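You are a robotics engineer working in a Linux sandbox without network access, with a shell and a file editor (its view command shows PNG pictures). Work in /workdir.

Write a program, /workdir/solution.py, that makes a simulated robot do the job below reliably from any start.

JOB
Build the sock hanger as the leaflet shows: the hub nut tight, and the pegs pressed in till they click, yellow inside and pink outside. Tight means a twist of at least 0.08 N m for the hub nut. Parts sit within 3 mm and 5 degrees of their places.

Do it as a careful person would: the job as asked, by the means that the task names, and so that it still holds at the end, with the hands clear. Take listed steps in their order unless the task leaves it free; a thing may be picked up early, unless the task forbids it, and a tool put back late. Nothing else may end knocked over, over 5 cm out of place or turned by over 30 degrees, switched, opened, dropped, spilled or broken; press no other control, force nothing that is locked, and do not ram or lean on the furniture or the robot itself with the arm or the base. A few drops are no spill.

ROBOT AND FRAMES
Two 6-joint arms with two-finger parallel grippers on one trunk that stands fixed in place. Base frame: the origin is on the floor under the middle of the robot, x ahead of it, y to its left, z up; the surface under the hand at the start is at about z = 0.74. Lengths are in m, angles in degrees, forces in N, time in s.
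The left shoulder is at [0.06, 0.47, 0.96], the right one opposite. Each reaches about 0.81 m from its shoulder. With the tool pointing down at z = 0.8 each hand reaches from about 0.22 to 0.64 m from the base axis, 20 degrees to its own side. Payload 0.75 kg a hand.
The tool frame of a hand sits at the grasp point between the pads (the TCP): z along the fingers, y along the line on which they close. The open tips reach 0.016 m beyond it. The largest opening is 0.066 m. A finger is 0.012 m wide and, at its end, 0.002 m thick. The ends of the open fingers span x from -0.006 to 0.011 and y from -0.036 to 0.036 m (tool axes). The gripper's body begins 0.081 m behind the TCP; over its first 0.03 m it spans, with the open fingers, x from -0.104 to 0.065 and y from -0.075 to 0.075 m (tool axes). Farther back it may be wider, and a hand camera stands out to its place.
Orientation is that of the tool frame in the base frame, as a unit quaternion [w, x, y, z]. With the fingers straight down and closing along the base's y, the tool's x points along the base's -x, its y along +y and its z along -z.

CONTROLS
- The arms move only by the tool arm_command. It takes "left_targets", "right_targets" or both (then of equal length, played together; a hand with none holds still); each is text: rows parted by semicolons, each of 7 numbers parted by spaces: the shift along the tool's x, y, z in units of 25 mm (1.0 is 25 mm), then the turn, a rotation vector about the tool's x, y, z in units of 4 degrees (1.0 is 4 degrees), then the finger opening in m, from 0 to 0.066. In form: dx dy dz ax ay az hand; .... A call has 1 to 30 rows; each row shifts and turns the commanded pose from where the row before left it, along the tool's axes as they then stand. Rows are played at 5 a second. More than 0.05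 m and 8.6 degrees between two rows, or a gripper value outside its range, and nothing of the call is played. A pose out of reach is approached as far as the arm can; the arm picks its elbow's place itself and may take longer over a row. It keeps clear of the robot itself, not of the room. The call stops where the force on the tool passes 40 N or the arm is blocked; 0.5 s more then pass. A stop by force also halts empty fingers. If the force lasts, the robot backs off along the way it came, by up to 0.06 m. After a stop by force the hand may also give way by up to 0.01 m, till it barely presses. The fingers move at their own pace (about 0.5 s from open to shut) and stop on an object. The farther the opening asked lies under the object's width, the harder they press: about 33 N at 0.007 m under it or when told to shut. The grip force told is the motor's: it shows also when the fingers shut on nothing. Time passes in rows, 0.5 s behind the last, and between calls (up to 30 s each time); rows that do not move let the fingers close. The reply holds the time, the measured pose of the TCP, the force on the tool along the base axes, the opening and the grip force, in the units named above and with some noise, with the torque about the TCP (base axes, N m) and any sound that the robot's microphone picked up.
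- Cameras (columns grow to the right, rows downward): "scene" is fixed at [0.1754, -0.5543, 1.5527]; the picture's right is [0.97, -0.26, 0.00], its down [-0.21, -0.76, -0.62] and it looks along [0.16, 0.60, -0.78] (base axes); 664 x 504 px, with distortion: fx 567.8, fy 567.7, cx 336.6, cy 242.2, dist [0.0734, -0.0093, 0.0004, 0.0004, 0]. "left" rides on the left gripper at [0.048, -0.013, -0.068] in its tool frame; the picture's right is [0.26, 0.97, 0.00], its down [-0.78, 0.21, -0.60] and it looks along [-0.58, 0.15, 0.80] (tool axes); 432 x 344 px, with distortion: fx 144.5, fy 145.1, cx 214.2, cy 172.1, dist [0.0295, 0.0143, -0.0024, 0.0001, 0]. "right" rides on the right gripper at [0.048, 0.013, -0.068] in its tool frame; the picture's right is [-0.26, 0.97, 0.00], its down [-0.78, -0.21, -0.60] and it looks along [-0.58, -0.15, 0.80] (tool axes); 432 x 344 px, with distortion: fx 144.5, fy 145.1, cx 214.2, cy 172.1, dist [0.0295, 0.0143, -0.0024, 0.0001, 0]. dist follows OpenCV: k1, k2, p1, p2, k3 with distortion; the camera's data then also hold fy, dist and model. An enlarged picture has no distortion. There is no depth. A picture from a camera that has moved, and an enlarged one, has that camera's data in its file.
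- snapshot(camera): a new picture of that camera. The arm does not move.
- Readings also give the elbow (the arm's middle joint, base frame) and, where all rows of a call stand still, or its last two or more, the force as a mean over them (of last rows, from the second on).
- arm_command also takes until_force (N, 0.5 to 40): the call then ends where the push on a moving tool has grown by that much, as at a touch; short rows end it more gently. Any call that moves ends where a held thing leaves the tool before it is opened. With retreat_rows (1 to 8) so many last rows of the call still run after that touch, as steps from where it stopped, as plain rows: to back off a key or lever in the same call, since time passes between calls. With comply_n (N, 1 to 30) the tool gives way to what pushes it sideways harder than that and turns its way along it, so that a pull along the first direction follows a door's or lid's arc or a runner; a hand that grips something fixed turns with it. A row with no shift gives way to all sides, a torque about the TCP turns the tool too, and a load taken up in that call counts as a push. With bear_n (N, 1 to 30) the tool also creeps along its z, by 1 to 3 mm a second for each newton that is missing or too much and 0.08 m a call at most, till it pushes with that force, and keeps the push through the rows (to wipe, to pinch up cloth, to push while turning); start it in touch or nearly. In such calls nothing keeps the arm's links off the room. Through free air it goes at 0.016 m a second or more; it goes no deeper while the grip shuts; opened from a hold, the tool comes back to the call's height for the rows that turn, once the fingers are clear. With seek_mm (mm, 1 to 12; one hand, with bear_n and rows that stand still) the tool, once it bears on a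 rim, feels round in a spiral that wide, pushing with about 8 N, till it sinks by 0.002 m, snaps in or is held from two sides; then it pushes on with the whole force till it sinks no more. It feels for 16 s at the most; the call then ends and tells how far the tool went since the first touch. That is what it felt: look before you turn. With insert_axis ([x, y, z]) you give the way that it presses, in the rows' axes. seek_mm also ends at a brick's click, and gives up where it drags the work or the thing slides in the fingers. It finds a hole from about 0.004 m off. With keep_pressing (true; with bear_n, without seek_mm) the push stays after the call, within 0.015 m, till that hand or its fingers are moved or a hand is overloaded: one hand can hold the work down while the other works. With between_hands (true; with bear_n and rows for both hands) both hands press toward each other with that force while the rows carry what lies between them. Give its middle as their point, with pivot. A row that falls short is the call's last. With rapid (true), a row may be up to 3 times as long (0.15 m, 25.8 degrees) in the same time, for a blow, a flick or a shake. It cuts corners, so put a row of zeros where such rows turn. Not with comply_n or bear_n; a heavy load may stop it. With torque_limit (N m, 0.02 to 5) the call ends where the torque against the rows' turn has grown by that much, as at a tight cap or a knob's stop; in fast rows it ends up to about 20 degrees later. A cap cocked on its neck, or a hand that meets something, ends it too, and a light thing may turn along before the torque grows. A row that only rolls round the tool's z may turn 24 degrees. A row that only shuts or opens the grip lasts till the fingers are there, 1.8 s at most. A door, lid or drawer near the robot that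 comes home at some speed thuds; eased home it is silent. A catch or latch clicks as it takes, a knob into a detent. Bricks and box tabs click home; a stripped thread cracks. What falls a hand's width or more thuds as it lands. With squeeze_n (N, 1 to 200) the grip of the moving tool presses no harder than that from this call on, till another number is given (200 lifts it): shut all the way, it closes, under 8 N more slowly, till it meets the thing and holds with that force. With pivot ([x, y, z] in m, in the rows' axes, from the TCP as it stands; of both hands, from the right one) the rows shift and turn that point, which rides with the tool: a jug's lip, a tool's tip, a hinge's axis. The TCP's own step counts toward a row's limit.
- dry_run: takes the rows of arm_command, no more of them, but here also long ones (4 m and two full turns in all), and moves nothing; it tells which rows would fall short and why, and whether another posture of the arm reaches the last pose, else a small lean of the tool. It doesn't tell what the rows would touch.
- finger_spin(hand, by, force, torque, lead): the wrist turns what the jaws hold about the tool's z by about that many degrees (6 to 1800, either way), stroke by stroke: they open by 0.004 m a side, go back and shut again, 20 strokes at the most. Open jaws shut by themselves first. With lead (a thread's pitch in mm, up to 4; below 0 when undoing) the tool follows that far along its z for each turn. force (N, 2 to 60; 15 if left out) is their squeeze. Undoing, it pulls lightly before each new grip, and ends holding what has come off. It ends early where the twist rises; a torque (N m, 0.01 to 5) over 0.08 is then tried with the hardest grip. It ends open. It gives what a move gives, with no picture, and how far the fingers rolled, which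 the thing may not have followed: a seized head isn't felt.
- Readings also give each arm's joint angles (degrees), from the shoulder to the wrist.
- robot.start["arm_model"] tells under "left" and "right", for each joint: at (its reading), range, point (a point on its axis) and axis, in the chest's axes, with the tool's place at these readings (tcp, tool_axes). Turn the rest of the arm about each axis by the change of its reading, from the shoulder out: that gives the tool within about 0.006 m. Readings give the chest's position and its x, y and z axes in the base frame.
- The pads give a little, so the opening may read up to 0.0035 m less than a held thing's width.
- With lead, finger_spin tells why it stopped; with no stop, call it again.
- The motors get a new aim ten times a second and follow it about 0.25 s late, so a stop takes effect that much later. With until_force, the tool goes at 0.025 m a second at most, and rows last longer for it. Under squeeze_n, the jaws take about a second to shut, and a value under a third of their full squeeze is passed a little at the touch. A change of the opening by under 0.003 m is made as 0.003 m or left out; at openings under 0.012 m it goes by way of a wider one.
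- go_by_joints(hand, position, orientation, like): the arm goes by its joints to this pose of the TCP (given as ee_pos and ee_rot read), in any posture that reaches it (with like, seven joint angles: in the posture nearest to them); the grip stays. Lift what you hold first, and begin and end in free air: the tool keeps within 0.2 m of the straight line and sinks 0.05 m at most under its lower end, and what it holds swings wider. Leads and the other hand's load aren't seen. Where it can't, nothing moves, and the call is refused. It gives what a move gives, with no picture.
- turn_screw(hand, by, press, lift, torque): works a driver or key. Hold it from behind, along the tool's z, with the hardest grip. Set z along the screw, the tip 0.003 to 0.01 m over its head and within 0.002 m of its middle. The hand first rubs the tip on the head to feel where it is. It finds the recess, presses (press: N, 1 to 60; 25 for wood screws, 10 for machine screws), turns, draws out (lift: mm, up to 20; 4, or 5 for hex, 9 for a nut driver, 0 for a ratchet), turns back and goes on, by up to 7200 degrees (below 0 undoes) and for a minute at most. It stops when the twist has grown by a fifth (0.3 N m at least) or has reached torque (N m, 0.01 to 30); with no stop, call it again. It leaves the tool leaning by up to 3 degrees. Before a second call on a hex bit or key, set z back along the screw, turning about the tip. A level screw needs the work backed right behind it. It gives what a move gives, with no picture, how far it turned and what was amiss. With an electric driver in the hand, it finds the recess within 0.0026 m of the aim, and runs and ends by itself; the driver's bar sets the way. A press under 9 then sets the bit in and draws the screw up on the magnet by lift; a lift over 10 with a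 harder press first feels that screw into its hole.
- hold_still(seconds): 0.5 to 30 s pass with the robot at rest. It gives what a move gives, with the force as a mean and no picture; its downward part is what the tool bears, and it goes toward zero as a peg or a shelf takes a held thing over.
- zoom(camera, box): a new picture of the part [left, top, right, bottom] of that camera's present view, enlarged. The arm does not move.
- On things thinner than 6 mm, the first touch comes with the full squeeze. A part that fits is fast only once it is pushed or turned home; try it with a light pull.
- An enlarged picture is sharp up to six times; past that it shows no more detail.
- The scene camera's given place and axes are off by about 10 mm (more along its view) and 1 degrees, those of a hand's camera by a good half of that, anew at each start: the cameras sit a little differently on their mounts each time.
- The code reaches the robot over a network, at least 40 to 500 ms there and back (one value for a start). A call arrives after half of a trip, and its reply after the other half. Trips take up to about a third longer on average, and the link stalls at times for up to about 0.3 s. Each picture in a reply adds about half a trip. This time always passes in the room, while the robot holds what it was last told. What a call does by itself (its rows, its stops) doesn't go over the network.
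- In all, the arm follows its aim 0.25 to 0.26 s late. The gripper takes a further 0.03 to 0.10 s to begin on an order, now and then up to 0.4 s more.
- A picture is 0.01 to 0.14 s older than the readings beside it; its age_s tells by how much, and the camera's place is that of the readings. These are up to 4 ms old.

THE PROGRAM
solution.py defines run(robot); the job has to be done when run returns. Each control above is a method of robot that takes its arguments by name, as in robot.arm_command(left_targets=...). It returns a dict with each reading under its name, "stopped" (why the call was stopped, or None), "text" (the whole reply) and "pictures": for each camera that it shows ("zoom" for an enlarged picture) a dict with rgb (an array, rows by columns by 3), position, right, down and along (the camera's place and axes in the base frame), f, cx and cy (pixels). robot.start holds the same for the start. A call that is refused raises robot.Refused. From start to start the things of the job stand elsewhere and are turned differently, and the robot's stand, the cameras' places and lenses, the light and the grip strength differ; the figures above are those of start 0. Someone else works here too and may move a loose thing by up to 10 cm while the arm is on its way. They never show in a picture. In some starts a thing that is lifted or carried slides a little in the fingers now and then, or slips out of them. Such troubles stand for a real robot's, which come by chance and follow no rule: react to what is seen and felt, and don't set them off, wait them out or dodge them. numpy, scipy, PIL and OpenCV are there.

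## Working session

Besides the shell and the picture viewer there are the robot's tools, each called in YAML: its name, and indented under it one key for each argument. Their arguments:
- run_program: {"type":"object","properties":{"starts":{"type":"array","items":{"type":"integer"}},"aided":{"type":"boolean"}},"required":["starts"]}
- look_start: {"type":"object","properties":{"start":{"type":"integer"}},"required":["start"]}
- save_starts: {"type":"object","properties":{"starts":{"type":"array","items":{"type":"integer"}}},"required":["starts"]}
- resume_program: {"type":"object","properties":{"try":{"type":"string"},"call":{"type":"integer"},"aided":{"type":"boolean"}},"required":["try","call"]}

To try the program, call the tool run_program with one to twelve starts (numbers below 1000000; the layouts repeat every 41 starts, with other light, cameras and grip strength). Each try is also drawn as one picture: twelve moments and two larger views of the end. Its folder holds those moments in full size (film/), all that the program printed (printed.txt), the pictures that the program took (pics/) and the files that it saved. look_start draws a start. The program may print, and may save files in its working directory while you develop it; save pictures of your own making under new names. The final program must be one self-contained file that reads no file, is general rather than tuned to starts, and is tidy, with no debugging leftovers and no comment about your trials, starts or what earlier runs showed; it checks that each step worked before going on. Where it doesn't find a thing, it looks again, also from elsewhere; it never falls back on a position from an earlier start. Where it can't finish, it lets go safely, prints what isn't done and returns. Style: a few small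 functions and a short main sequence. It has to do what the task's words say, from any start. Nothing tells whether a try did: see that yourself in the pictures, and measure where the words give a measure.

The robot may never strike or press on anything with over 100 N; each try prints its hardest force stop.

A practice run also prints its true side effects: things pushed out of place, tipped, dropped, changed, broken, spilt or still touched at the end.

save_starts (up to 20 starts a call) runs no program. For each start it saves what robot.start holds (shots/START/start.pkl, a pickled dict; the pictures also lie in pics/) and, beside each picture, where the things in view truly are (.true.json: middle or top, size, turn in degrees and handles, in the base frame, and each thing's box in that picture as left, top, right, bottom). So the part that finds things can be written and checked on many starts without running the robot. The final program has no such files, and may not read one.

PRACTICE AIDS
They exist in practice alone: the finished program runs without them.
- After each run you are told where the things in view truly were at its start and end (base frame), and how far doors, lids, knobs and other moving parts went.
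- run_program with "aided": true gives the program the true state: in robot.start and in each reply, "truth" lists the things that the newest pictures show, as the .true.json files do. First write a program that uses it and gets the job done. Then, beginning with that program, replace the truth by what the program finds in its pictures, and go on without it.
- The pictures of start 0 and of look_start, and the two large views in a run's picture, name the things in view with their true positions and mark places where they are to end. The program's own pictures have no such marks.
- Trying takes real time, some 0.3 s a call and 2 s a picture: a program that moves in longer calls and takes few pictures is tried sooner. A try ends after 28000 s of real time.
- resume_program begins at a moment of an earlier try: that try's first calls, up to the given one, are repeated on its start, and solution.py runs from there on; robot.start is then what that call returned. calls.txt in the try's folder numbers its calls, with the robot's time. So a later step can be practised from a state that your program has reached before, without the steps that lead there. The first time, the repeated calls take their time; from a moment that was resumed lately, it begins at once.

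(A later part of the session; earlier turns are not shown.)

```bash
cd /workdir; cat src/e_table.py src/f_handling.py
```

```text
# ---------------------------------------------------------------- the table

CELL = 5
GRID = np.stack(np.meshgrid(np.arange(150, 850, CELL), np.arange(-600, 700, CELL), [TABLE + 8], indexing='ij'), -1)[:, :, 0]


def smoothed(mask, operation, diameter):
    disc = cv2.getStructuringElement(cv2.MORPH_ELLIPSE, (diameter // CELL | 1,) * 2)
    return cv2.morphologyEx(np.pad(mask, 15).astype(np.uint8), operation, disc)[15:-15, 15:-15] > 0


def regions(mask):
    count, labels = cv2.connectedComponents(mask.astype(np.uint8))
    return [labels == k for k in range(1, count)]


def cheapest(cost):
    return GRID[np.unravel_index(cost.argmin(), cost.shape)]


def cell_of(T):
    return tuple(((T[:2, 3] - GRID[0, 0, :2]) / CELL).round().astype(int).clip(0, np.array(GRID.shape[:2]) - 1))


class Table:
    """The two hands and what they know of the table: its free top, the patches of colour on it, and the things."""

    def __init__(self, robot):
        self.hands = self.left, self.right = Hand(robot, 'left'), Hand(robot, 'right')
        self.hanger, self.board, self.nut = Hanger(), Board(), Nut()
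        self.patches, self.wood, self.room = [], {}, None

    def park(self, hand):
        rest = pose(290, 450 * hand.sign, 1000, 180)
        if norm((hand.at() - rest)[:3, 3]) > 50:
            hand.travel(rest, 150)

    def use(self, hand):
        for other in self.hands:
            if other is not hand:
                self.park(other)
        return hand

    def survey(self, hands, shift=0):
        """Charts the table from three places a hand."""
        self.patches = []
        for hand in hands:
            self.wood[hand] = np.zeros(GRID.shape[:2], bool)
            self.use(hand).gap = 0 if hand.held else 66
            for x, y, lean in ((320, 260, -14), (350, 210, 10), (400, 170, 30)):
                hand.travel(pose(x, (y + shift) * hand.sign, 1030, 180 - 15 * hand.sign, (0, -lean, 0)))
                self.wood[hand] |= self.chart(hand.look())

    def chart(self, picture):
        """Notes the patches of colour that lie on the table top, and returns where bare wood shows."""
        wood = smoothed(picture.sample(~np.any(list(picture.masks.values()), 0), GRID) > .5, cv2.MORPH_OPEN, 15)
        top = smoothed(wood, cv2.MORPH_CLOSE, 125)
        for colour, height in (('white', 0), ('teal', 0), ('peg', 45)):
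            coloured = picture.sample(picture.masks[colour], GRID + (0, 0, height)) > .5
            self.patches += [(colour, GRID[region]) for region in regions(top & coloured) if region.sum() > 30]
        return wood

    def cells(self, colour):
        """The patches of this colour, but for the drawings on the leaflet."""
        return [cells for c, cells in self.patches if c == colour and np.median(self.left.leaflet.query(cells[:, :2])[0]) > 5]

    def find_leaflet(self, top):
        """Tells the hands where the leaflet stands: it makes the largest notch in the far side of the table top."""
        top = binary_fill_holes(max(regions(top), key=np.sum)).astype(np.uint8)
        notches = cv2.fillConvexPoly(top.copy(), cv2.convexHull(cv2.findNonZero(top)), 1) - top
        notches = smoothed(notches * (GRID[..., 0] > STAND + 200), cv2.MORPH_OPEN, 35)
        leaflet = max(regions(notches), key=np.sum, default=notches)
        for hand in self.hands:
            hand.leaflet = cKDTree(np.vstack([GRID[leaflet][:, :2], (9e3, 0)]))
        return leaflet

    def measure_room(self):
        """How far each cell is from the leaflet, the robot's stand and the sides of the area that the parts lie in."""
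        wood = np.any(list(self.wood.values()), 0)
        parts = np.vstack([self.plate(), self.hanger.outline(), self.nut.outline()])
        leaflet = self.find_leaflet(wood | (gap_to(GRID, parts) < 12))
        parts = np.vstack([parts, self.loose_arms()])
        low, high = parts.min(0) - 55, parts.max(0) + 55
        top = smoothed(wood, cv2.MORPH_CLOSE, 125) & (GRID[..., :2] > low[:2]).all(2) & (GRID[..., 1] < high[1])
        self.room = gap_to(GRID, GRID[leaflet | ~top & (gap_to(GRID, parts) > 15)])

    def pegs(self, but=None):
        things = [thing for thing in (self.board, self.hanger) if thing is not but]
        return np.reshape([thing.where(peg)[:3, 3] for thing in things for peg in thing.pegs()], (-1, 3))

    def plate(self):
        return carried(self.board.pose, [(x, y, 0) for x in range(-72, 73, 12) for y in range(-91, 92, 13)])

    def loose_arms(self):
        """The teal cells that do not belong to the hanger."""
        patches = [cells[gap_to(cells, self.hanger.spokes()) > 26] for cells in self.cells('teal')]
        return np.vstack([cells for cells in patches if len(cells) > 30] + [NOTHING])

    def clutter(self, thing):
        """Points of all that is in the way of this thing, but for the loose arms."""
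        loose = [self.hanger] + [self.nut] * (self.hanger.handle.shape is not NUT)
        return np.vstack([self.plate()] + [other.outline() for other in loose if other is not thing])

    def headroom(self, thing, start, goal):
        """How high the thing has to be carried on its way."""
        radius = thing.radius()
        corners = np.array([T[:3, 3] for T in self.left.skirt(start, goal, max(90, radius))])
        way = np.linspace(corners[:-1], corners[1:], 30).reshape(-1, 3)
        if gap_to(way, self.pegs(thing)).min() < max(radius + 12, 120) or way[:, 0].min() - radius < STAND - 85:
            return 115
        return 48 if gap_to(way, np.vstack([self.clutter(thing), self.loose_arms()])).min() < radius + 5 else 14

    def crowding(self, thing, radius):
        """For each cell: the cost of having less room than this round the thing."""
        room = np.minimum(self.room, gap_to(GRID, self.clutter(thing)))
        return 3 * (radius - room).clip(0) + .1 * (radius + 30 - room).clip(0)

    def spots(self, thing, cost, beside=NOTHING):
        """For many turns of the thing: the cheapest place, with its cost, at which it and the points beside it lie clear."""
        arms, outline, spots = self.loose_arms(), thing.outline(), []
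        if isinstance(thing, Arm):
            arms = arms[gap_to(arms, outline) > 25]
        outline = np.vstack([carried(inv(thing.pose), outline), beside])
        gap = gap_to(GRID, np.vstack([self.clutter(thing), arms]))
        touching = (20 * (20 - gap).clip(0) + (40 - gap).clip(0)).astype(np.float32)
        for turn in turns(10):
            footprint = np.zeros((71, 71), np.uint8)
            footprint[tuple((carried(turn, outline)[:, :2].T / CELL + 35.5).astype(int))] = 1
            total = cost + cv2.dilate(touching, footprint)
            spots.append((total.min(), pose(*cheapest(total)[:2], thing.pose[2, 3]) @ turn))
        return spots

    def candidates(self, thing):
        """The places of the patches that may be the thing, the most likely first."""
        patches = self.cells(thing.colour)
        if thing is self.board and patches:
            patches = [np.vstack(patches)] + patches
        if thing is self.nut:
            patches = [cells for cells in patches if gap_to(cells, self.hanger.outline()).mean() > 22]
        patches.sort(key=lambda cells: abs(np.log(len(cells) * CELL ** 2 / thing.area)))
        return [pose(*np.median(cells, 0)[:2], TABLE) for cells in patches]

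    def inspect(self, thing, place, hand=None):
        """Goes to look for the thing round this place."""
        if hand is None or hand.distance(place[:3, 3]) > 760:
            hand = min(self.hands, key=lambda hand: hand.distance(place[:3, 3]))
        before, thing.pose = thing.pose, place
        self.use(hand).gap = 0 if hand.held else 66
        for _ in range(3):
            place = thing.pose
            hand.travel(hand.viewpoint(place, 150 + 8 * min(len(thing.parts) - 1, 8)))
            found = thing.search(hand)
            if norm((thing.pose - place)[:2, 3]) < 45:
                break
        thing.pose, thing.seen_by = (thing.pose, hand) if found else (before, None)
        return found

    def find(self, thing, hand=None, afresh=False):
        """Makes sure of the thing's place, as this hand sees it, and clears the way for that hand."""
        if afresh or not thing.seen_by or hand not in (thing.seen_by, None):
            self.locate(thing, hand)
        if hand:
            self.use(hand)

    def locate(self, thing, hand):
        """Looks where the thing was last, then wherever a fresh survey suggests."""
        if thing.pose is not None and self.inspect(thing, thing.pose, hand):
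            return
        for shift in (0, -70, 70):
            if thing.pose is not None or shift:
                self.survey(self.hands, shift)
            tried = NOTHING
            for place in self.candidates(thing):
                if len(tried) < 4 and gap_to(place[:3, 3], tried) > 50:
                    tried = np.vstack([tried, place[:3, 3]])
                    if self.inspect(thing, place, hand):
                        return
        raise Trouble(f'the {thing.name} is not to be seen')


# ---------------------------------------------------------------- handling

# How a kind of part is taken: the fingers' opening before and after, the height that clears it, the grips,
# the leans that may be added to them, and the force with which it is pressed in.
Hold = namedtuple('Hold', 'opening width hover grips leans push', defaults=((0,), 0))
Plan = namedtuple('Plan', 'hand start grip goal')

AROUND, FLIPS, CLICK = range(0, 360, 20), turns(180), 36
LEANS = (0, 8, 16, 24, 32, 40, 46, -10, -20, -30, -40)
PITCHES = [pose(lean=(0, pitch, 0)) for pitch in (0, 7, -7, 14, -14, 21, -21, 28, -28, 35, -35, 42, -42)]
ARM_GRIPS = [pose(x, 0, 3.5, yaw) for x in (38, 75) for yaw in (180, 0)]
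HOLDS = {**{shape: Hold(30, 14.7 if roll % 180 else 10.9, 22, ARM_GRIPS, LEANS) for shape, roll in ROLLS.items()},
         HUB: Hold(30, 10.2, 20, [pose(0, 0, 19.5, yaw) for yaw in AROUND], LEANS),
         NUT: Hold(49, 29.7, 20, [pose(0, 0, 9, yaw) for yaw in AROUND], LEANS),
         **{peg: Hold(30, 10.9, 60, [pose(0, 0, 10, 180) @ pitch for pitch in PITCHES], push=28) for peg in PEGS.values()}}
TOPS = {**dict.fromkeys(ROLLS, [(x, 0, 15.5) for x in (0, 55, 110)]), HUB: ring(37, 15.6, n=6), NUT: ring(27, 4, n=8)}


def effort(hand, T, opening, pegs):
    """0 for an easy pose of the hand, more for an awkward one, and infinite if it is out of reach or collides."""
    stretch, body = hand.stretch(T), carried(T, BODY)
    if stretch > 592 or body[:, 2].min() < TABLE + 15:
        return np.inf
    jaws = carried(T, np.vstack([finger(side * opening / 2, (0, 25, 50, 75)) for side in (1., -1.)]))
    body_gap, jaws_gap = (gap_to(points[points[:, 2] < TABLE + 84], pegs).min(initial=99) for points in (body, jaws))
    leaflet_gap = hand.leaflet.query(body[:, :2] - np.outer(body[:, 2] - TABLE, (LEAFLET_SLOPE, 0)))[0].min()
    if body_gap < 22 or jaws_gap < 5 or leaflet_gap < 10 or jaws[:, 0].min() < STAND - 80:
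        return np.inf
    roll, cramped = abs(hand.roll(T)), max(0, STAND - 40 - jaws[:, 0].min(), 240 - hand.distance(T[:3, 3]))
    tight = max(0, 16 - jaws_gap, 30 - body_gap, 20 - leaflet_gap)
    return max(0, stretch - 552) ** 2 / 25 + 3 * max(0, roll - 165) + roll / 100 + 2 * (cramped + tight)


def plan(table, hands, hold, starts, goals, limits=(999, 999), moved=None):
    """The easiest way to take a part at one of the starts and move it to one of the goals, each given with its cost.

    The limits are those of the effort at both ends. The plan's grip is the hand's pose in the part's frame.
    """
    def reachable(hand, T):
        key = hand, *six(T).round()
        if key not in verdicts and len(verdicts) < 80:
            verdicts[key] = table.use(hand).can_reach(T, hold.opening)
        return verdicts.get(key)

    options, verdicts, pegs = [], {}, (table.pegs(), table.pegs(moved))
    for hand, (i, start), grip, lean in itertools.product(hands, enumerate(starts), hold.grips, hold.leans):
        T = hand.leaned(start @ grip @ pose(z=6), lean) @ pose(z=-6)
        T, aslant = raised(T, hold.opening / 2 * abs(T[2, 1])), abs(T[2, 1])
        first = effort(hand, T, hold.opening, pegs[0]) if aslant * max(40, hold.opening + hold.width) < 16 else np.inf
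        if moved and moved.hinders(carried(T, [(0, side * (hold.opening / 2 + 2), 0) for side in (1, -1)])):
            first += 26
        for k, (cost, goal) in enumerate(goals if first < limits[0] else ()):
            last = effort(hand, goal @ inv(start) @ T, hold.opening, pegs[1])
            if last < limits[1]:
                options.append((cost + first + last + 60 * aslant + norm(lean_of(T)), Plan(hand, i, inv(start) @ T, k)))
    for _, choice in sorted(options, key=lambda option: option[0]):
        hand, goal = choice.hand, goals[choice.goal][1] @ choice.grip
        if reachable(hand, starts[choice.start] @ choice.grip) and reachable(hand, hand.strained(hold.push, goal)):
            return choice
    return None


def hover(hand, thing, part, grip, height):
    """Comes down on the grip, which is given in the part's frame, and looks twice on the way."""
    def goal(height):
        return raised(thing.upright(part) @ grip, height)

    hand.travel(goal(height + 35))
    if thing.follow(hand, part):
        hand.land(goal(height))
        if thing.focus(hand, hand.look(thing.outline(30, part)), part, 6):
            return hand.land(goal(0), rise=height)
    raise Trouble(f'the {thing.name} is not where it was')


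def approach(hand, thing, part, grip):
    """Brings the open fingers down round the part and shuts them."""
    hold = HOLDS[part.shape]
    hand.gap = hold.opening
    hover(hand, thing, part, grip, hold.hover)
    hand.grip(0)
    if abs(hand.width() - hold.width) > 3.5:
        hand.let_go(hold.hover + 20)
        raise Trouble(f'the fingers missed the {thing.name}')


def take(hand, thing, part, grip, height):
    approach(hand, thing, part, grip)
    hand.held = Part(part.shape, inv(grip), GRIPPED)
    hand.origin, hand.span, thing.seen_by = thing.upright(part), thing.radius(), None
    hand.held.place = inv(hand.at()) @ hand.origin
    hand.lift(height)
    check_held(hand)


def check_held(hand):
    if abs(hand.width() - HOLDS[hand.held.shape].width) > 3.5:
        hand.held = None
        raise Trouble('a part slipped out of the fingers')


def set_down(hand, goal, height):
    """Carries the held part at this height and lowers it till it meets the table."""
    goal = goal @ inv(hand.held.home)
    hand.travel(raised(goal, min(height, 25)), goal[2, 3] + height - TABLE)
    check_held(hand)
    for depth in range(0, 21, 4):
        hand.move(raised(goal, -depth), step=4)
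        if hand.at()[2, 3] > goal[2, 3] - depth + 3:
            return


def put(hand, goal, height=100):
    set_down(hand, pose(*goal[:2, 3], hand.origin[2, 3], yaw_of(goal)), height)
    hand.let_go(40)


def drag(table, hands, thing, part):
    """Slides a thing that cannot be gripped to an easier place, with the tips of the shut fingers pressed on its top."""
    away = norm(GRID - thing.pose[:3, 3], axis=2)
    cost = np.minimum(*(hand.toil(GRID, 35) for hand in table.hands)) + table.crowding(thing, 45) + 4 * (away - 70).clip(0)
    spots = [spot for _, spot in table.spots(thing, 3 * cost)]
    spot = min(spots, key=lambda spot: abs(wrap(yaw_of(spot) - yaw_of(thing.pose))))
    shift, start = pose(*(spot - thing.pose)[:2, 3]), thing.where(part)
    hold = Hold(0, 0, 22, [pose(*top, yaw) for top in TOPS[part.shape] for yaw in range(0, 360, 30)], LEANS)
    choice = plan(table, hands, hold, [start], [(0, shift @ start)], moved=thing)
    if not choice:
        raise Trouble(f'the {thing.name} is out of reach')
    hand = choice.hand
    table.find(thing, hand)
    hand.gap = 0
    hover(hand, thing, part, choice.grip, hold.hover)
    hand.press(hand.load() + 6)
    hand.move(shift @ hand.at(), step=5)
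    hand.lift(40)
    thing.pose, thing.seen_by = shift @ thing.pose, None


def bring(table, thing, part, spots):
    """Moves the thing to one of the spots or, if neither hand can, between the hands, from where the other one can."""
    free = [hand for hand in table.hands if not hand.held]
    between = np.maximum(*(hand.toil(GRID) for hand in table.hands)) + table.crowding(thing, thing.radius())
    for spots in (spots, table.spots(thing, between)):
        goals = [(cost, spot @ part.place) for cost, spot in spots if cost < min(cost for cost, _ in spots) + 40]
        choice = plan(table, free, HOLDS[part.shape], [thing.where(part)], goals, (35, 60), thing)
        if choice:
            table.find(thing, choice.hand)
            goal = goals[choice.goal][1]
            height = table.headroom(thing, thing.pose, goal)
            take(choice.hand, thing, part, choice.grip, min(height, 45))
            put(choice.hand, goal, height)
            thing.pose = goal @ inv(part.place)
            return
    drag(table, free, thing, part)


def compare(hand, hanger, part):
    """The held part's offset from its seat, from one picture of both."""
    check_held(hand)
    toward = pose(*hanger.where(part)[:3, 3], yaw_of(hand.at()))
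    picture = hand.look(np.vstack([carried(toward, box(-45, 75, 55, 0, 20)), carried(hand.at() @ hand.held.place, part.shape.middle)]))
    hand.find_held(picture)
    if not (hanger.focus(hand, picture, part) and hanger.match > .62 or hanger.focus(hand, picture, part, 12)):
        raise Trouble('the hanger is not where it was')
    return six(inv(hanger.where(part)) @ hand.at() @ hand.held.place)[:3]


def insert(hand, hanger, part, contact, clear=125):
    """Lowers the held part till it has entered its seat, which it first meets at the height of contact.

    Returns how far it is still above its place. A peg is pressed home at once: half in, it would lift the hanger.
    """
    def goal(height):
        return raised(level(hanger.where(part)), contact + height) @ inv(hand.held.place)

    for shift in [(0, 0, 0)] * 2 + list(ring(1, 0, n=4)):
        hand.travel(goal(45), clear)
        check_held(hand)
        if not hanger.follow(hand, part):
            raise Trouble('the hanger is not where it was')
        compare(hand, hanger, part)
        hand.land(goal(12))
        compare(hand, hanger, part)
        hand.land(pose(*shift) @ goal(-4), rise=22)
        if part.shape.colour in PEGS:
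            hand.press(CLICK)
            if hand.clicked:
                return 0
            hand.unload()
        offset = compare(hand, hanger, part)
        for sunk, aside in ((2.5, 2), (2, 1.2), (2, 1.2)):
            if offset[2] > contact - sunk and norm(offset[:2]) < aside:
                hand.press(hand.load() + 4)
                offset = compare(hand, hanger, part)
        if offset[2] < contact - 2 and norm(offset[:2]) < 3.5:
            return offset[2]
        hand.lift(14)
    raise Trouble('a part does not go into its seat')


def leave(table, hand, part):
    """Lets go of the held part, and counts it to the hanger unless a fresh look shows its seat empty."""
    hanger = table.hanger
    hand.let_go(HOLDS[part.shape].hover + 20)
    hanger.parts.append(part)
    table.find(hanger, hand, afresh=True)
    if part.match < .3 and not part.fast:
        hanger.parts.remove(part)
        raise Trouble('a part did not stay in its seat')
```

```bash
cd /workdir; cat src/g_job.py src/z_debug.py; cat dev/log.py dev/probe.py dev/res.py
```

```text
# ---------------------------------------------------------------- the job

TIPPED = 52


def persist(step, table, *arguments, tries=8):
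    """Repeats a step that runs into trouble, until so many tries have added no part to the hanger."""
    setbacks = []
    while True:
        try:
            if setbacks:
                start_over(table)
            return step(table, *arguments)
        except Trouble as trouble:
            setbacks.append(len(table.hanger.parts))
            if setbacks.count(setbacks[-1]) == tries:
                raise
            print(f'{trouble}; trying again')


def start_over(table):
    """Doubts all places, and puts back what is held unless it is a peg."""
    for thing in (table.hanger, table.board, table.nut):
        thing.seen_by = None
    for hand in table.hands:
        if hand.held:
            hand.lift(50)
            if hand.held.shape.colour not in PEGS:
                put(hand, hand.origin)


def look_round(table):
    """Finds the cameras' places, the hands' tilt, the parts and the free room."""
    for hand in table.hands:
        table.use(hand).find_fingers()
    table.survey(table.hands[::-1])
    table.find(table.hanger, table.left)
    table.find(table.board, table.right)
    table.survey(table.hands[::-1])
    table.find(table.nut)
    table.measure_room()


def place_hub(table):
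    """Brings the hub to where the left hand reaches its free pins and the arms have room."""
    def grips(T):
        return [T @ seat @ ARM_GRIPS[0] for seat in hanger.free_seats()]

    def roll(T):
        return max(abs(hand.roll(grip)) for grip in grips(T))

    def efforts(T):
        return np.array([min(60, effort(hand, grip, HOLDS[ARM].opening, table.pegs())) for grip in grips(T)])

    hand, hanger = table.left, table.hanger
    for moves in range(4):
        table.find(hanger, hand if hand.distance(hanger.pose[:3, 3]) < 600 else None)
        table.survey([hand])
        cost = 2 * hand.toil(GRID, 65) + table.crowding(hanger, 160)
        spots = table.spots(hanger, cost + .1 * (160 - gap_to(GRID, table.loose_arms())).clip(0))
        spots = [(total + efforts(spot).sum(), spot) for total, spot in spots if roll(spot) < 160]
        gain = cost[cell_of(hanger.pose)] - cost[cell_of(min(spots, key=lambda spot: spot[0])[1])]
        workable = roll(hanger.pose) < 168 and efforts(hanger.pose).min() < 60
        if moves == 3 or (workable and gain < (90 if hanger.arms or moves else 50)):
            return
        bring(table, hanger, hanger.handle, spots)


def fetch(table, thing, grips, goals):
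    """Takes the thing with the left hand from straight above, after bringing it nearer if need be.

    Returns the number of the goal that this grip suits best.
    """
    hand, part = table.left, thing.parts[0]
    for _ in range(5):
        hold = HOLDS[part.shape]._replace(grips=grips, leans=[0])
        choice = plan(table, [hand], hold, [thing.where(part)], goals, (25, 999), thing)
        if choice:
            table.find(thing, hand)
            take(hand, thing, part, choice.grip, 45)
            return choice.goal
        cost = 2 * hand.toil(GRID, 35) + table.crowding(thing, 65) + .05 * norm(GRID - thing.pose[:3, 3], axis=2)
        bring(table, thing, part, [spot for spot in table.spots(thing, cost) if abs(hand.roll(spot[1])) > 40])
        table.find(thing, hand)
    raise Trouble(f'the {thing.name} does not get within reach')


def find_arm(table):
    """A loose arm: first those that lie in the hanger's way, then those that are easiest to reach."""
    arm = Arm(table.hanger)
    for shift in (0, -70, 70):
        if shift:
            table.survey(table.hands[::-1], shift)
        cells = table.loose_arms()
        for _ in range(10):
            if len(cells):
                cost = norm(cells[:, :2] - table.hanger.pose[:2, 3], axis=1).clip(0, 170) + 20 * (45 - gap_to(cells, arm.seated)).clip(0)
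                cost += .05 * table.left.distance(cells) + .5 * (STAND + 40 - cells[:, 0]).clip(0)
                around = norm(cells - cells[cost.argmin()], axis=1) < 70
                if table.inspect(arm, pose(*cells[around].mean(0)[:2], TABLE), table.left):
                    return arm
                cells = cells[~around]
    raise Trouble('no loose arm is to be seen')


def roll_over(table, arm):
    """Stands an arm that lies on its side or back on an edge, and wipes it off the fingers: it tips a quarter turn."""
    hand, part, side = table.left, arm.parts[0], arm.parts[0].shape
    way = -np.sign(ROLLS[side])
    under_hand = np.array([(x, -y * way, 0) for x in range(-85, 86, 10) for y in range(0, 151, 10)])
    cost = (abs(hand.distance(GRID) - 560) - 60).clip(0) + (STAND + 130 - GRID[..., 0]).clip(0) + table.crowding(arm, 70)
    spots = [(cost, spot) for cost, spot in table.spots(arm, cost, under_hand)
             if abs(wrap(yaw_of(spot) + 90 * way - hand.bearing(spot))) < 65]
    goals = [(cost, spot @ part.home @ pose(z=9, lean=(TIPPED * way, 0, 0))) for cost, spot in spots]
    goal = goals[fetch(table, arm, [raised(grip, 5.5) for grip in ARM_GRIPS], goals)][1]
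    if part.shape is not side:
        raise Trouble('the arm lies otherwise than it seemed')
    set_down(hand, goal, 115)
    hand.unload()
    hand.grip(hand.width() + 5)
    hand.held = None
    hand.move(pose(*30 * goal[:2, 2]) @ hand.at(), step=2)
    hand.lift(60)


def seat_arm(table):
    hand, hanger = table.left, table.hanger
    place_hub(table)
    arm, others, seats = find_arm(table), table.loose_arms(), hanger.free_seats()
    if arm.parts[0].shape is ARM:
        others = others[gap_to(others, carried(arm.where(arm.parts[0]), SPINE)) > 30]
        goals = [(5 * max(0, 40 - gap_to(carried(hanger.pose @ seat, SPINE), others).min()), hanger.pose @ seat) for seat in seats]
        part = Part(ARM, seats[fetch(table, arm, ARM_GRIPS[:1], goals)], SWINGS)
    else:
        roll_over(table, arm)
    if arm.parts[0].shape is not ARM:
        raise Trouble('an arm was not lying on its feet')
    height = insert(hand, hanger, part, 10.2, 8 + table.headroom(arm, arm.pose, hanger.pose))
    hand.move(raised(hand.at(), -1.5 - height), step=2.5)
    if compare(hand, hanger, part)[2] > 2.5:
        raise Trouble('the arm does not go down on its pin')
    leave(table, hand, part)


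def seat_arms(table):
    while table.hanger.free_seats():
        seat_arm(table)


def screw(hand, angle, force, **options):
    """Turns the held nut clockwise while pressing on it. False if the turn was stopped."""
    n = int(np.ceil(angle / 22.5))
    return hand.play([np.zeros(6)] * 4 + [np.r_[np.zeros(5), angle / n]] * n, bear_n=force, **options)


def start_nut(table):
    """Sets the nut on the post, where its thread catches."""
    hand, hanger = table.left, table.hanger
    if hanger.handle.shape is NUT:
        return
    table.find(hanger, hand)
    table.find(table.nut)
    table.patches = []
    grips = [grip @ ON_AXIS for grip in HOLDS[NUT].grips]
    fetch(table, table.nut, grips, [(0, hanger.pose @ pose(0, 0, NUT_HOME, yaw)) for yaw in AROUND])
    yaw = hand.bearing(hanger.pose) + 180 - yaw_of(hanger.pose @ inv(hand.held.home))
    part = Part(NUT, pose(0, 0, NUT_HOME, yaw), SCREWED)
    clear = 8 + table.headroom(table.nut, table.nut.pose, hanger.pose)
    part.place = raised(part.home, insert(hand, hanger, part, 13.7, clear))
    screw(hand, 150, 8)
    leave(table, hand, part)


def tighten_nut(table):
    """Screws the nut down until the hanger, pressed hard on the table, turns along with it."""
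    hand, hanger = table.left, table.hanger
    nut = hanger.handle
    for _ in range(16):
        table.find(hanger, hand)
        yaw = hand.bearing(hanger.pose) + 180 + 150 - yaw_of(hanger.where(nut))
        approach(hand, hanger, nut, pose(yaw=yaw) @ HOLDS[NUT].grips[0] @ ON_AXIS)
        before, height = yaw_of(hanger.pose), nut.place[2, 3] - NUT_HOME
        turned = screw(hand, 300, 14, torque_limit=.12)
        hand.let_go(30)
        table.find(hanger, hand, afresh=True)
        if height < 1.2 and (not turned or abs(wrap(yaw_of(hanger.pose) - before)) > 25):
            nut.give, nut.place = None, nut.home
            return
    raise Trouble('the nut does not get tight')


def choose_site(table):
    """The hand that is to set most of the pegs, and the place near it where the hanger can be turned round."""
    options = []
    for hand in table.hands:
        cost = 3 * table.crowding(table.hanger, 160) + 3 * (table.left.distance(GRID) - 630).clip(0)
        cost += 2 * np.minimum(*(either.toil(GRID) for either in table.hands))
        cost += .5 * hand.toil(GRID, 110) + 3 * (hand.distance(GRID) - 630).clip(0)
        options.append((cost.min() + 5 * max(0, hand.distance(table.pegs()).max() - 600), hand, cheapest(cost)))
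    return min(options, key=lambda option: option[0])[1:]


def turn_hanger(table, hand, site, colour, starts, hold):
    """Sets the hanger down at the site, turned so that pegs taken at these starts get easily into its empty holes."""
    def holes(spot):
        return [spot @ arm.home @ HOLES[colour] for arm in hanger.free_arms(colour)]

    def cost(spot):
        pegs = np.vstack([table.pegs(hanger), carried(spot @ inv(hanger.pose), table.pegs(table.board))])
        taking = [min(effort(hand, start @ grip, hold.opening, pegs) for start in starts) + norm(lean_of(grip)) / 2
                  for grip in hold.grips]
        setting = [[effort(hand, hand.strained(10, hole @ grip), hold.opening, pegs) for grip in hold.grips] for hole in holes(spot)]
        totals = np.add(taking, setting).min(1)
        return 2 * totals.clip(0, 40).sum() + min(totals.min(), 200)

    def works(spot):
        before, hanger.pose = hanger.pose, spot
        choice = plan(table, [hand], hold, starts, [(0, hole) for hole in holes(spot)])
        hanger.pose = before
        return bool(choice)

    hanger = table.hanger
    spots = [pose(*site[:2], hanger.pose[2, 3]) @ turn for turn in turns(10)]
    spots = sorted((spot for spot in spots if norm(six(inv(hanger.pose) @ spot)[[0, 1, 5]]) > 20), key=cost)[:18]
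    bring(table, hanger, hanger.handle, [(cost(spot) + 200 * (not works(spot)), spot) for spot in spots])


def swivel_peg(table, main, peg):
    """The other hand turns a far peg in its slot, so that the main hand can reach it by leaning along its length."""
    board, hand, hold = table.board, next(hand for hand in table.hands if hand is not main), HOLDS[peg.shape]
    start, grips = level(board.where(peg)), [flip @ grip for flip in FLIPS for grip in hold.grips]
    turn = pose(yaw=wrap(main.bearing(start) + 20 - yaw_of(start), 180))
    choice = plan(table, [hand], hold._replace(grips=grips, push=0), [start], [(0, start @ turn)], (20, 20))
    if choice and abs(yaw_of(turn)) > 10:
        table.find(board, hand)
        approach(hand, board, peg, choice.grip)
        hand.move(hand.at() @ inv(choice.grip) @ turn @ choice.grip)
        hand.let_go(80)
        peg.home, peg.place = peg.home @ turn, peg.place @ turn
        table.find(board, main)


def fetch_peg(table, main, site, colour):
    """Takes a peg of this colour with a grip that suits one of the empty holes. Returns the hand that holds it."""
    hanger, board, hold = table.hanger, table.board, HOLDS[PEGS[colour]]
    if not board.pegs([colour]):
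        raise Trouble(f'no {colour} peg is left in the board')
    for limit in (0, 40, 80, 999):
        table.find(hanger)
        table.find(board)
        pegs = [(peg, flip) for peg in board.pegs([colour]) for flip in FLIPS]
        starts = [level(board.where(peg)) @ flip for peg, flip in pegs]
        goals = [(0, hanger.where(arm) @ HOLES[colour]) for arm in hanger.free_arms(colour)]
        choice = (plan(table, table.hands, hold._replace(grips=hold.grips[:7]), starts, goals, (20, 20))
                  or plan(table, [main], hold, starts, goals, (999, limit)))
        if choice:
            hand, (peg, flip) = choice.hand, pegs[choice.start]
            table.find(hanger, hand)
            table.find(board, hand)
            peg.home, peg.place = peg.home @ flip, peg.place @ flip
            take(hand, board, peg, choice.grip, 85)
            board.parts.remove(peg)
            board.seen_by = hand
            return hand
        stretches = [min(main.stretch(start @ grip) for grip in hold.grips) for start in starts]
        if limit == 0 and min(stretches) > 575:
            swivel_peg(table, main, pegs[np.argmin(stretches)][0])
        else:
            turn_hanger(table, main, site, colour, starts, hold)
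    raise Trouble(f'no {colour} peg and hole are within reach')


def set_peg(table, main, site, colour):
    hanger = table.hanger
    hand = next((hand for hand in table.hands if hand.held), None) or fetch_peg(table, main, site, colour)
    parts = [Part(PEGS[colour], HOLES[colour], SNAPPED, arm) for arm in hanger.free_arms(colour)]
    hold = HOLDS[PEGS[colour]]._replace(grips=[inv(hand.held.home)])
    table.find(hanger, hand)
    start = hand.at() @ hand.held.home
    choice = plan(table, [hand], hold, [start], [(0, hanger.where(part)) for part in parts])
    if not choice:
        turn_hanger(table, hand, site, colour, [start], hold)
        raise Trouble(f'no hole for the {colour} peg is within reach')
    part, hand.clicked = parts[choice.goal], False
    insert(hand, hanger, part, 9.8)
    for _ in range(3):
        hand.press(CLICK)
        part.fast = hand.clicked or compare(hand, hanger, part)[2] < 1
        if part.fast:
            break
        hand.unload()
    leave(table, hand, part)


def set_pegs(table, main, site, colour):
    while table.hanger.free_arms(colour):
        set_peg(table, main, site, colour)


def place_hanger(table):
    """Brings the hanger to where the left hand reaches the ends of all its arms."""
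    hanger = table.hanger
    cost = table.left.toil(GRID, 140) + table.crowding(hanger, 160)
    for _ in range(3):
        table.find(hanger)
        if cost[cell_of(hanger.pose)] > cost.min() + 30:
            bring(table, hanger, hanger.handle, table.spots(hanger, cost))


def nudge(table, arm, angle):
    """Turns an arm by nearly closing the fingers round the place to which its pink peg is to come."""
    hanger, start = table.hanger, table.hanger.where(arm)
    grips = [pose(yaw=angle) @ raised(HOLES['pink'], 16) @ flip @ pitch for flip in FLIPS for pitch in PITCHES]
    choice = plan(table, table.hands, Hold(60, 14, 50, grips), [start], [(0, start)])
    if not choice:
        raise Trouble('an arm that has swung aside is out of reach')
    hand = choice.hand
    table.find(hanger, hand)
    hand.gap = 60
    hover(hand, hanger, arm, choice.grip, 50)
    hand.grip(14)
    hand.grip(36)
    hand.lift(70)
    table.find(hanger, hand, afresh=True)


def align_arms(table):
    """Brings each arm that has swung aside back to the middle of its slot. A push that falls short is made longer."""
    hanger, beyond = table.hanger, np.full(6, .8)
    place_hanger(table)
    table.find(hanger, table.left)
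    for pushes in range(28):
        swings = hanger.swings()
        k = abs(swings).argmax()
        if abs(swings[k]) < .85 + pushes / 50:
            return
        nudge(table, hanger.arms[k], np.clip(-swings[k] - np.sign(swings[k]) * beyond[k], -9, 9))
        if abs(swings[k]) < 5:
            beyond[k] = np.clip(beyond[k] + .7 * np.sign(swings[k]) * hanger.swings()[k], 0, 3)
    raise Trouble('the arms do not stay in line')


def check_pegs(table):
    loose = [peg for peg in table.hanger.pegs() if not peg.fast or peg.match < .2]
    if loose:
        raise Trouble(f'{len(loose)} of the pegs did not click or do not show in their holes')


def withdraw(table):
    for hand in table.hands:
        try:
            if hand.held:
                hand.lift(50)
                put(hand, hand.origin)
            table.park(hand)
        except Trouble as trouble:
            print(f'The {hand.side} hand did not withdraw: {trouble}.')


def run(robot):
    table = Table(robot)
    try:
        persist(look_round, table, tries=2)
        persist(seat_arms, table)
        persist(start_nut, table)
        persist(tighten_nut, table)
        hand, site = choose_site(table)
        persist(set_pegs, table, hand, site, 'yellow')
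        persist(set_pegs, table, hand, site, 'pink')
        persist(align_arms, table, tries=4)
        check_pegs(table)
    except Trouble as trouble:
        print(f'Not finished: {trouble}.')
    withdraw(table)


# ================================================================ development only
import pickle, time
np.set_printoptions(precision=1, suppress=True, linewidth=220)
FILM = []
def draw(picture, items, tag=''):
    im = picture.rgb.copy(); view = inv(picture.eye); items = [(m, view @ T, c) for m, T, c in items]
    for k, (m, T, c) in enumerate(items):
        X = carried(T, m.points[m.visible(T, [(a, b) for j, (a, b, _) in enumerate(items) if j != k])])
        for u in picture.pixels(X[X[:, 2] > 10]): cv2.circle(im, tuple(int(round(a * 16)) for a in u.clip(-2e3, 2e3)), 10, c, -1, cv2.LINE_AA, 4)
    im = cv2.resize(im, (432, 344)); cv2.putText(im, '%d %s' % (len(FILM), tag), (3, 14), 0, .5, (0, 0, 255), 1); FILM.append(cv2.imencode('.jpg', im, [1, 92])[1])
def savefilm():
    for k in range(0, len(FILM), 20):
        o = [cv2.imdecode(a, 1) for a in FILM[k:k + 20]]; o += [o[0] * 0] * (-len(o) % 4); cv2.imwrite('f%02d.jpg' % (k // 20), np.vstack([np.hstack(o[i:i + 4]) for i in range(0, len(o), 4)])[:, :, ::-1])
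_pinit = Picture.__init__
def _p(self, data, eye, wood): _pinit(self, data, eye, wood); self.rgb = data['rgb']; self.data = data
Picture.__init__ = _p
_fit = fit
def fit(picture, parts, guesses, blockers=(), *a, **kw):
    T, q = _fit(picture, parts, guesses, blockers, *a, **kw)
    draw(picture, [(p.shape, T @ p.in_model(), (255, 0, 0)) for p in parts] + [(m, P, (0, 0, 255)) for m, P in blockers], 'q%.2f t%.0f' % (q, Hand.reply['clock']))
    return T, q
PICS = []
_look = Hand.zoom
def _lk(self, points):
    p = _look(self, points); d = p.data
    PICS.append(dict(d, rgb=cv2.imencode('.jpg', d['rgb'], [1, 95])[1], eye=p.eye, at=self.at(), gap=self.width(), side=self.side, wood=self.wood, frame=len(FILM), truth=truth(), clock=Hand.reply['clock']))
    T = frame(Rotation.from_quat(np.roll(self.read('ee_rot'), -1)).as_matrix(), 1000 * self.read('ee_pos'))
    e = carried(inv(T), 1000 * np.array(d['position'])) - [48, -13 * self.sign, -68]
    e = e - self.__dict__.setdefault("e0", e)
    if norm(e) > 2.5: print('   MOVING', len(FILM), e)
    return p
Hand.zoom = _lk
_play = Hand.play
def _pl(self, rows, **kw):
    ok = _play(self, rows, **kw)
    extra = [l for l in Hand.reply['text'].split('\n') if not l.startswith(('left_', 'right_', 'clock', 'chest', 'left joints', 'right joints', 'truth', 'stops so'))]
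    if extra: print('   >>', Hand.reply['clock'], extra)
    return ok
Hand.play = _pl
def state(h, tag=''):
    print(tag, 't', Hand.reply['clock'], 'at', h.at()[:3, 3], 'yaw %.1f' % yaw_of(h.at()), lean_of(h.at())[:2], 'F', h.read('contact_force'), 'M', h.read('ft_torque') * 100, 'gap %.1f' % h.width())
def truth(name=''):
    return [(t['name'], np.array(t['centre']) * 1000, t['yaw'], t['tilt']) for t in Hand.reply.get('truth') or [] if name in t['name']]
_run = run
class Capped(Exception): pass
CAP = globals().get('CAP', 5200)
class Counted:
    def __init__(s, robot): s.__dict__['r'] = robot
    def __setattr__(s, k, v): setattr(s.r, k, v)
    def __getattr__(s, k):
        v = getattr(s.r, k)
        if k in ('start', 'Refused'): return v
        def g(**kw):
            NCALL[0] += 1
            if Hand.reply and Hand.reply['clock'] > CAP: raise Capped
            return v(**kw)
        return g
def run(robot):
    import sys, io
    t = time.process_time(); robot = Counted(robot); out, sys.stdout = sys.stdout, open('log.txt', 'w')
    if 'left' not in robot.start.get('pictures', {}) or 'right' not in robot.start.get('pictures', {}):
        a, b = robot.snapshot(camera='left'), robot.snapshot(camera='right'); robot.start = {**robot.start, **b, 'pictures': {**a['pictures'], **b['pictures']}}
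    try: _run(robot)
    except Capped: print('CAPPED')
    finally:
        savefilm(); pickle.dump(PICS, open('pics.pkl', 'wb')); pickle.dump(STATES, open('states.pkl', 'wb'))
        if truth('hanger'): pickle.dump(Hand.reply['truth'], open('truth.pkl', 'wb'))
        print('cpu %.0f' % (time.process_time() - t), 'frames', len(FILM), 'pictures', len(PICS)); sys.stdout.close(); sys.stdout = out
        print(''.join([l for l in open('log.txt') if not l.startswith((' ', '==', 'tilts'))][-12:]))


def _wrap(name, after=None):
    f = globals()[name]
    def g(*a, **k):
        r = f(*a, **k)
        if after: print(' ', name, 'f%d t%.0f' % (len(FILM), Hand.reply['clock']), *after(r, *a))
        return r
    globals()[name] = g
_wrap('compare', lambda r, h, H, *a: (r, 'q%.2f %.2f' % (h.held.match, H.match), 'F%.0f' % h.load(), six(inv(h.held.home) @ h.held.place)[[0, 2, 4]]))
_wrap('take', lambda r, h, th, p, g, ht: (h.side, th.name, th.where(p)[:3, 3], 'q%.2f gap %.1f' % (th.match, h.width()), 'lean %.0f' % norm(lean_of(g)), six(inv(h.held.home) @ h.held.place)[:3]))
_wrap('put', lambda r, h, g, ht=100: (g[:3, 3], round(yaw_of(g)), 'height', ht))
_wrap('drag', lambda r, t, hs, th, p: (th.name, th.pose[:3, 3]))
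_wrap('nudge', lambda r, t, arm, a: (t.hanger.arms.index(arm), '%.1f' % a, t.hanger.swings()))
_wrap('leave', lambda r, t, h, p: ('q%.2f part %.2f' % (t.hanger.match, p.match), p.shape.colour, h.clicked, six(inv(p.home) @ p.place)))
_wrap('screw', lambda r, h, a, f: (r, a, 'roll %.0f' % h.roll(h.at()), 'z %.1f' % h.at()[2, 3], h.read('ft_torque')[2] * 100))
_wrap('swivel_peg', lambda r, t, h, p: (yaw_of(p.home),))
_wrap('roll_over', lambda r, t, a: (truth('arm'),))
_wrap('set_down', lambda r, h, g, ht: (six(inv(g) @ h.at() @ h.held.home), 'F%.0f' % h.load()))
_wrap('choose_site', lambda r, t: (r[0].side, r[1]))
_wrap('hover', lambda r, h, th, p, g, ht: (h.side, th.name, 'q%.2f' % th.match, 'lean %.0f' % norm(lean_of(g)), 'stretch %.0f' % h.stretch(h.at()), 'off', six(inv(level(th.where(p)) @ g) @ h.at())[:3], *([g[:3, 3], th.swings()] if ht == 50 else [])))
_st = Hand.straighten
def _s(self, T):
    if norm(lean_of(T)) > 2.5: print('   tilt', self.side, 'f%d' % len(FILM), lean_of(T)[:2], six(frame(self.tilt, [0, 0, 0]))[3:5])
    return _st(self, T)
Hand.straighten = _s
def _save(name):
    f = globals()[name]
    def g(table, *a):
        hs = [dict((k, v) for k, v in h.__dict__.items() if k != 'robot') for h in table.hands]
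        STATES.append((name, NCALL[0], pack(table), a and (a[0].side, a[1], a[2]))); print('==', name, 'call', NCALL[0], 't%.0f' % Hand.reply['clock'])
        return f(table, *a)
    globals()[name] = g
STATES, NCALL = [], [0]
def _shapes(): return dict(hub=HUB, arm=ARM, nut=NUT, plate=PLATE, **PEGS)
def pack(table):
    name = {id(v): k for k, v in _shapes().items()}
    def parts(t): return [(name[id(p.shape)], p.home.copy(), p.give, t.parts.index(p.parent) if p.parent else None, p.place.copy()) for p in t.parts]
    return dict(hands=[dict(camera=h.camera, tilt=h.tilt, wood=h.wood, gap=h.gap, leaflet=h.leaflet) for h in table.hands], room=table.room, patches=list(table.patches),
                things=[(t.pose, parts(t)) for t in (table.hanger, table.board, table.nut)])
def unpack(robot, d):
    table = Table(robot); table.room, table.patches = d['room'], d['patches']
    for h, v in zip(table.hands, d['hands']): h.__dict__.update(v)
    for t, (T, parts) in zip((table.hanger, table.board, table.nut), d['things']):
        t.pose, t.parts = T, []
        for n, home, give, parent, place in parts:
            if n in HOLES and parent is not None: home, give, place = HOLES[n], SNAPPED, place if norm((place - HOLES[n])[:3, 3]) < 3 else HOLES[n]
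            if n == 'arm': home = min(SEATS, key=lambda s: norm(s - home))
            t.parts.append(Part(_shapes()[n], home, give, None if parent is None else t.parts[parent])); t.parts[-1].place = place; t.parts[-1].fast = True
    return table
for _n in ('seat_arm', 'start_nut', 'tighten_nut', 'set_peg', 'align_arms'): _save(_n)
_ins = Table.inspect
def _i(self, thing, place, hand=None):
    r = _ins(self, thing, place, hand)
    print(' inspect', thing.name, 'f%d t%.0f' % (len(FILM), Hand.reply['clock']), place[:2, 3], r, 'q%.2f' % thing.match, *((thing.seen_by.side, thing.pose[:3, 3], round(yaw_of(thing.pose))) if r else ()), thing.swings() if thing.name == 'hub' and thing.arms else (ROLLS[thing.parts[0].shape], lean_of(thing.pose)[:2], len(thing.neighbours)) if thing.name == 'arm' and r else '')
    return r
Table.inspect = _i
_mr = Table.measure_room
def _m(self):
    _mr(self); im = np.dstack([self.room.clip(0, 200).astype(np.uint8)] * 3)
    for c, v in (('white', (255, 0, 0)), ('teal', (0, 255, 255)), ('peg', (255, 255, 0))):
        for cells in self.cells(c): i = ((cells[:, :2] - GRID[0, 0, :2]) / CELL).astype(int); im[i[:, 0], i[:, 1]] = v
    FILM.append(cv2.imencode('.jpg', cv2.resize(im[::-1, ::-1], (432, 344), interpolation=0))[1]); print('tilts', [np.degrees(Rotation.from_matrix(h.tilt).as_rotvec()) for h in self.hands])
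Table.measure_room = _m
_plan = plan
def plan(table, hands, hold, starts, goals, *a, **k):
    n, t0 = NCALL[0], time.process_time(); r = _plan(table, hands, hold, starts, goals, *a, **k)
    if not r or NCALL[0] - n > 4: print('   plan', r and r.hand.side, 'calls', NCALL[0] - n, 'cpu %.1f' % (time.process_time() - t0), starts[0][:2, 3], *a[:1])
    return r
_sk = Hand.skirt
def _k(self, a, b, r):
    w = _sk(self, a, b, r)
    if len(w) > 2: print('   skirt', self.side, round(r), *[T[:2, 3] for T in w])
    return w
Hand.skirt = _k
_ff = Hand.find_fingers
def _f(self):
    c = self.camera; _ff(self); print('fingers', self.side, six(self.camera @ inv(c)), 'f%d' % len(FILM))
Hand.find_fingers = _f
for _c in (Thing, Board):
    def _fo(self, hand, part, _f=_c.follow):
        T = self.where(part); r = _f(self, hand, part)
        print('   follow', hand.side, self.name, 'f%d' % len(FILM), r, 'q%.2f' % self.match, six(inv(T) @ self.where(part))[[0, 1, 2, 5]])
        return r
    _c.follow = _fo

_wd = withdraw
def withdraw(table):
    _wd(table)
    hand, hanger = table.left, table.hanger
    nut = hanger.handle
    if len(hanger.pegs()) < 12: return
    try:
        table.find(hanger, hand, afresh=True)
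        pickle.dump(Hand.reply.get('truth'), open('truth0.pkl', 'wb'))
        choice = plan(table, [hand], HOLDS[NUT]._replace(grips=[g @ ON_AXIS for g in HOLDS[NUT].grips], leans=[0]), [hanger.where(nut)], [(0, hanger.where(nut))], moved=hanger)
        if not choice: return
        approach(hand, hanger, nut, choice.grip)
        hand.press(20)
        way = 1 if int(hand.f * 1000) % 3 == 0 else -1
        y0, h0, out = yaw_of(hand.at()), yaw_of(hanger.pose), []
        for k in range(24):
            hand.play([np.r_[np.zeros(5), way * 1.], np.r_[np.zeros(5), way * 1.], np.zeros(6), np.zeros(6)])
            out.append('%.0f:%.0f' % (wrap(yaw_of(hand.at()) - y0), 100 * hand.read('ft_torque')[2]))
        hand.let_go(30); table.find(hanger, hand, afresh=True)
        print('PROBE', 'tighten' if way > 0 else 'undo', ' '.join(out), 'hanger turned %.0f' % wrap(yaw_of(hanger.pose) - h0))
    except Trouble as e: print('PROBE failed', e)
    _wd(table)
#!/usr/bin/env python
"""res.py RUN CALL [experiment file]: builds a solution that goes on from the state saved at that call"""
import sys, glob, pickle, base64, zlib, os
run=f'/workdir/runs/{sys.argv[1]}'
S=pickle.load(open(run+'/states.pkl','rb')); name,call,d,a=[s for s in S if s[1]==int(sys.argv[2])][0]
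code=f'''
import pickle, base64, zlib
SAVED = pickle.loads(zlib.decompress(base64.b64decode({base64.b64encode(zlib.compress(pickle.dumps((name,d,a))))!r})))
NCALL[0] = {call}
'''
code+=open(sys.argv[3]).read() if len(sys.argv)>3 else '''
def run(robot):
    name, d, a = SAVED; table = unpack(robot, d); hanger = table.hanger
    try:
        persist(seat_arms, table); persist(start_nut, table)
        if name in ('seat_arm', 'start_nut', 'tighten_nut'): persist(tighten_nut, table)
        hand, site = choose_site(table)
        if a and a[1].ndim == 1: hand, site = getattr(table, a[0]), a[1]
        for colour in HOLES: persist(set_pegs, table, hand, site, colour)
        persist(align_arms, table, tries=2); check_pegs(table)
    except Trouble as trouble: print(f'Not finished: {trouble}.')
    withdraw(table)
'''
open('/workdir/dev/tmp.py','w').write(open('/workdir/dev/log.py').read()+code); os.system('cd /workdir && ./build.sh dev/tmp.py'); print(os.path.basename(run), name, call)
```

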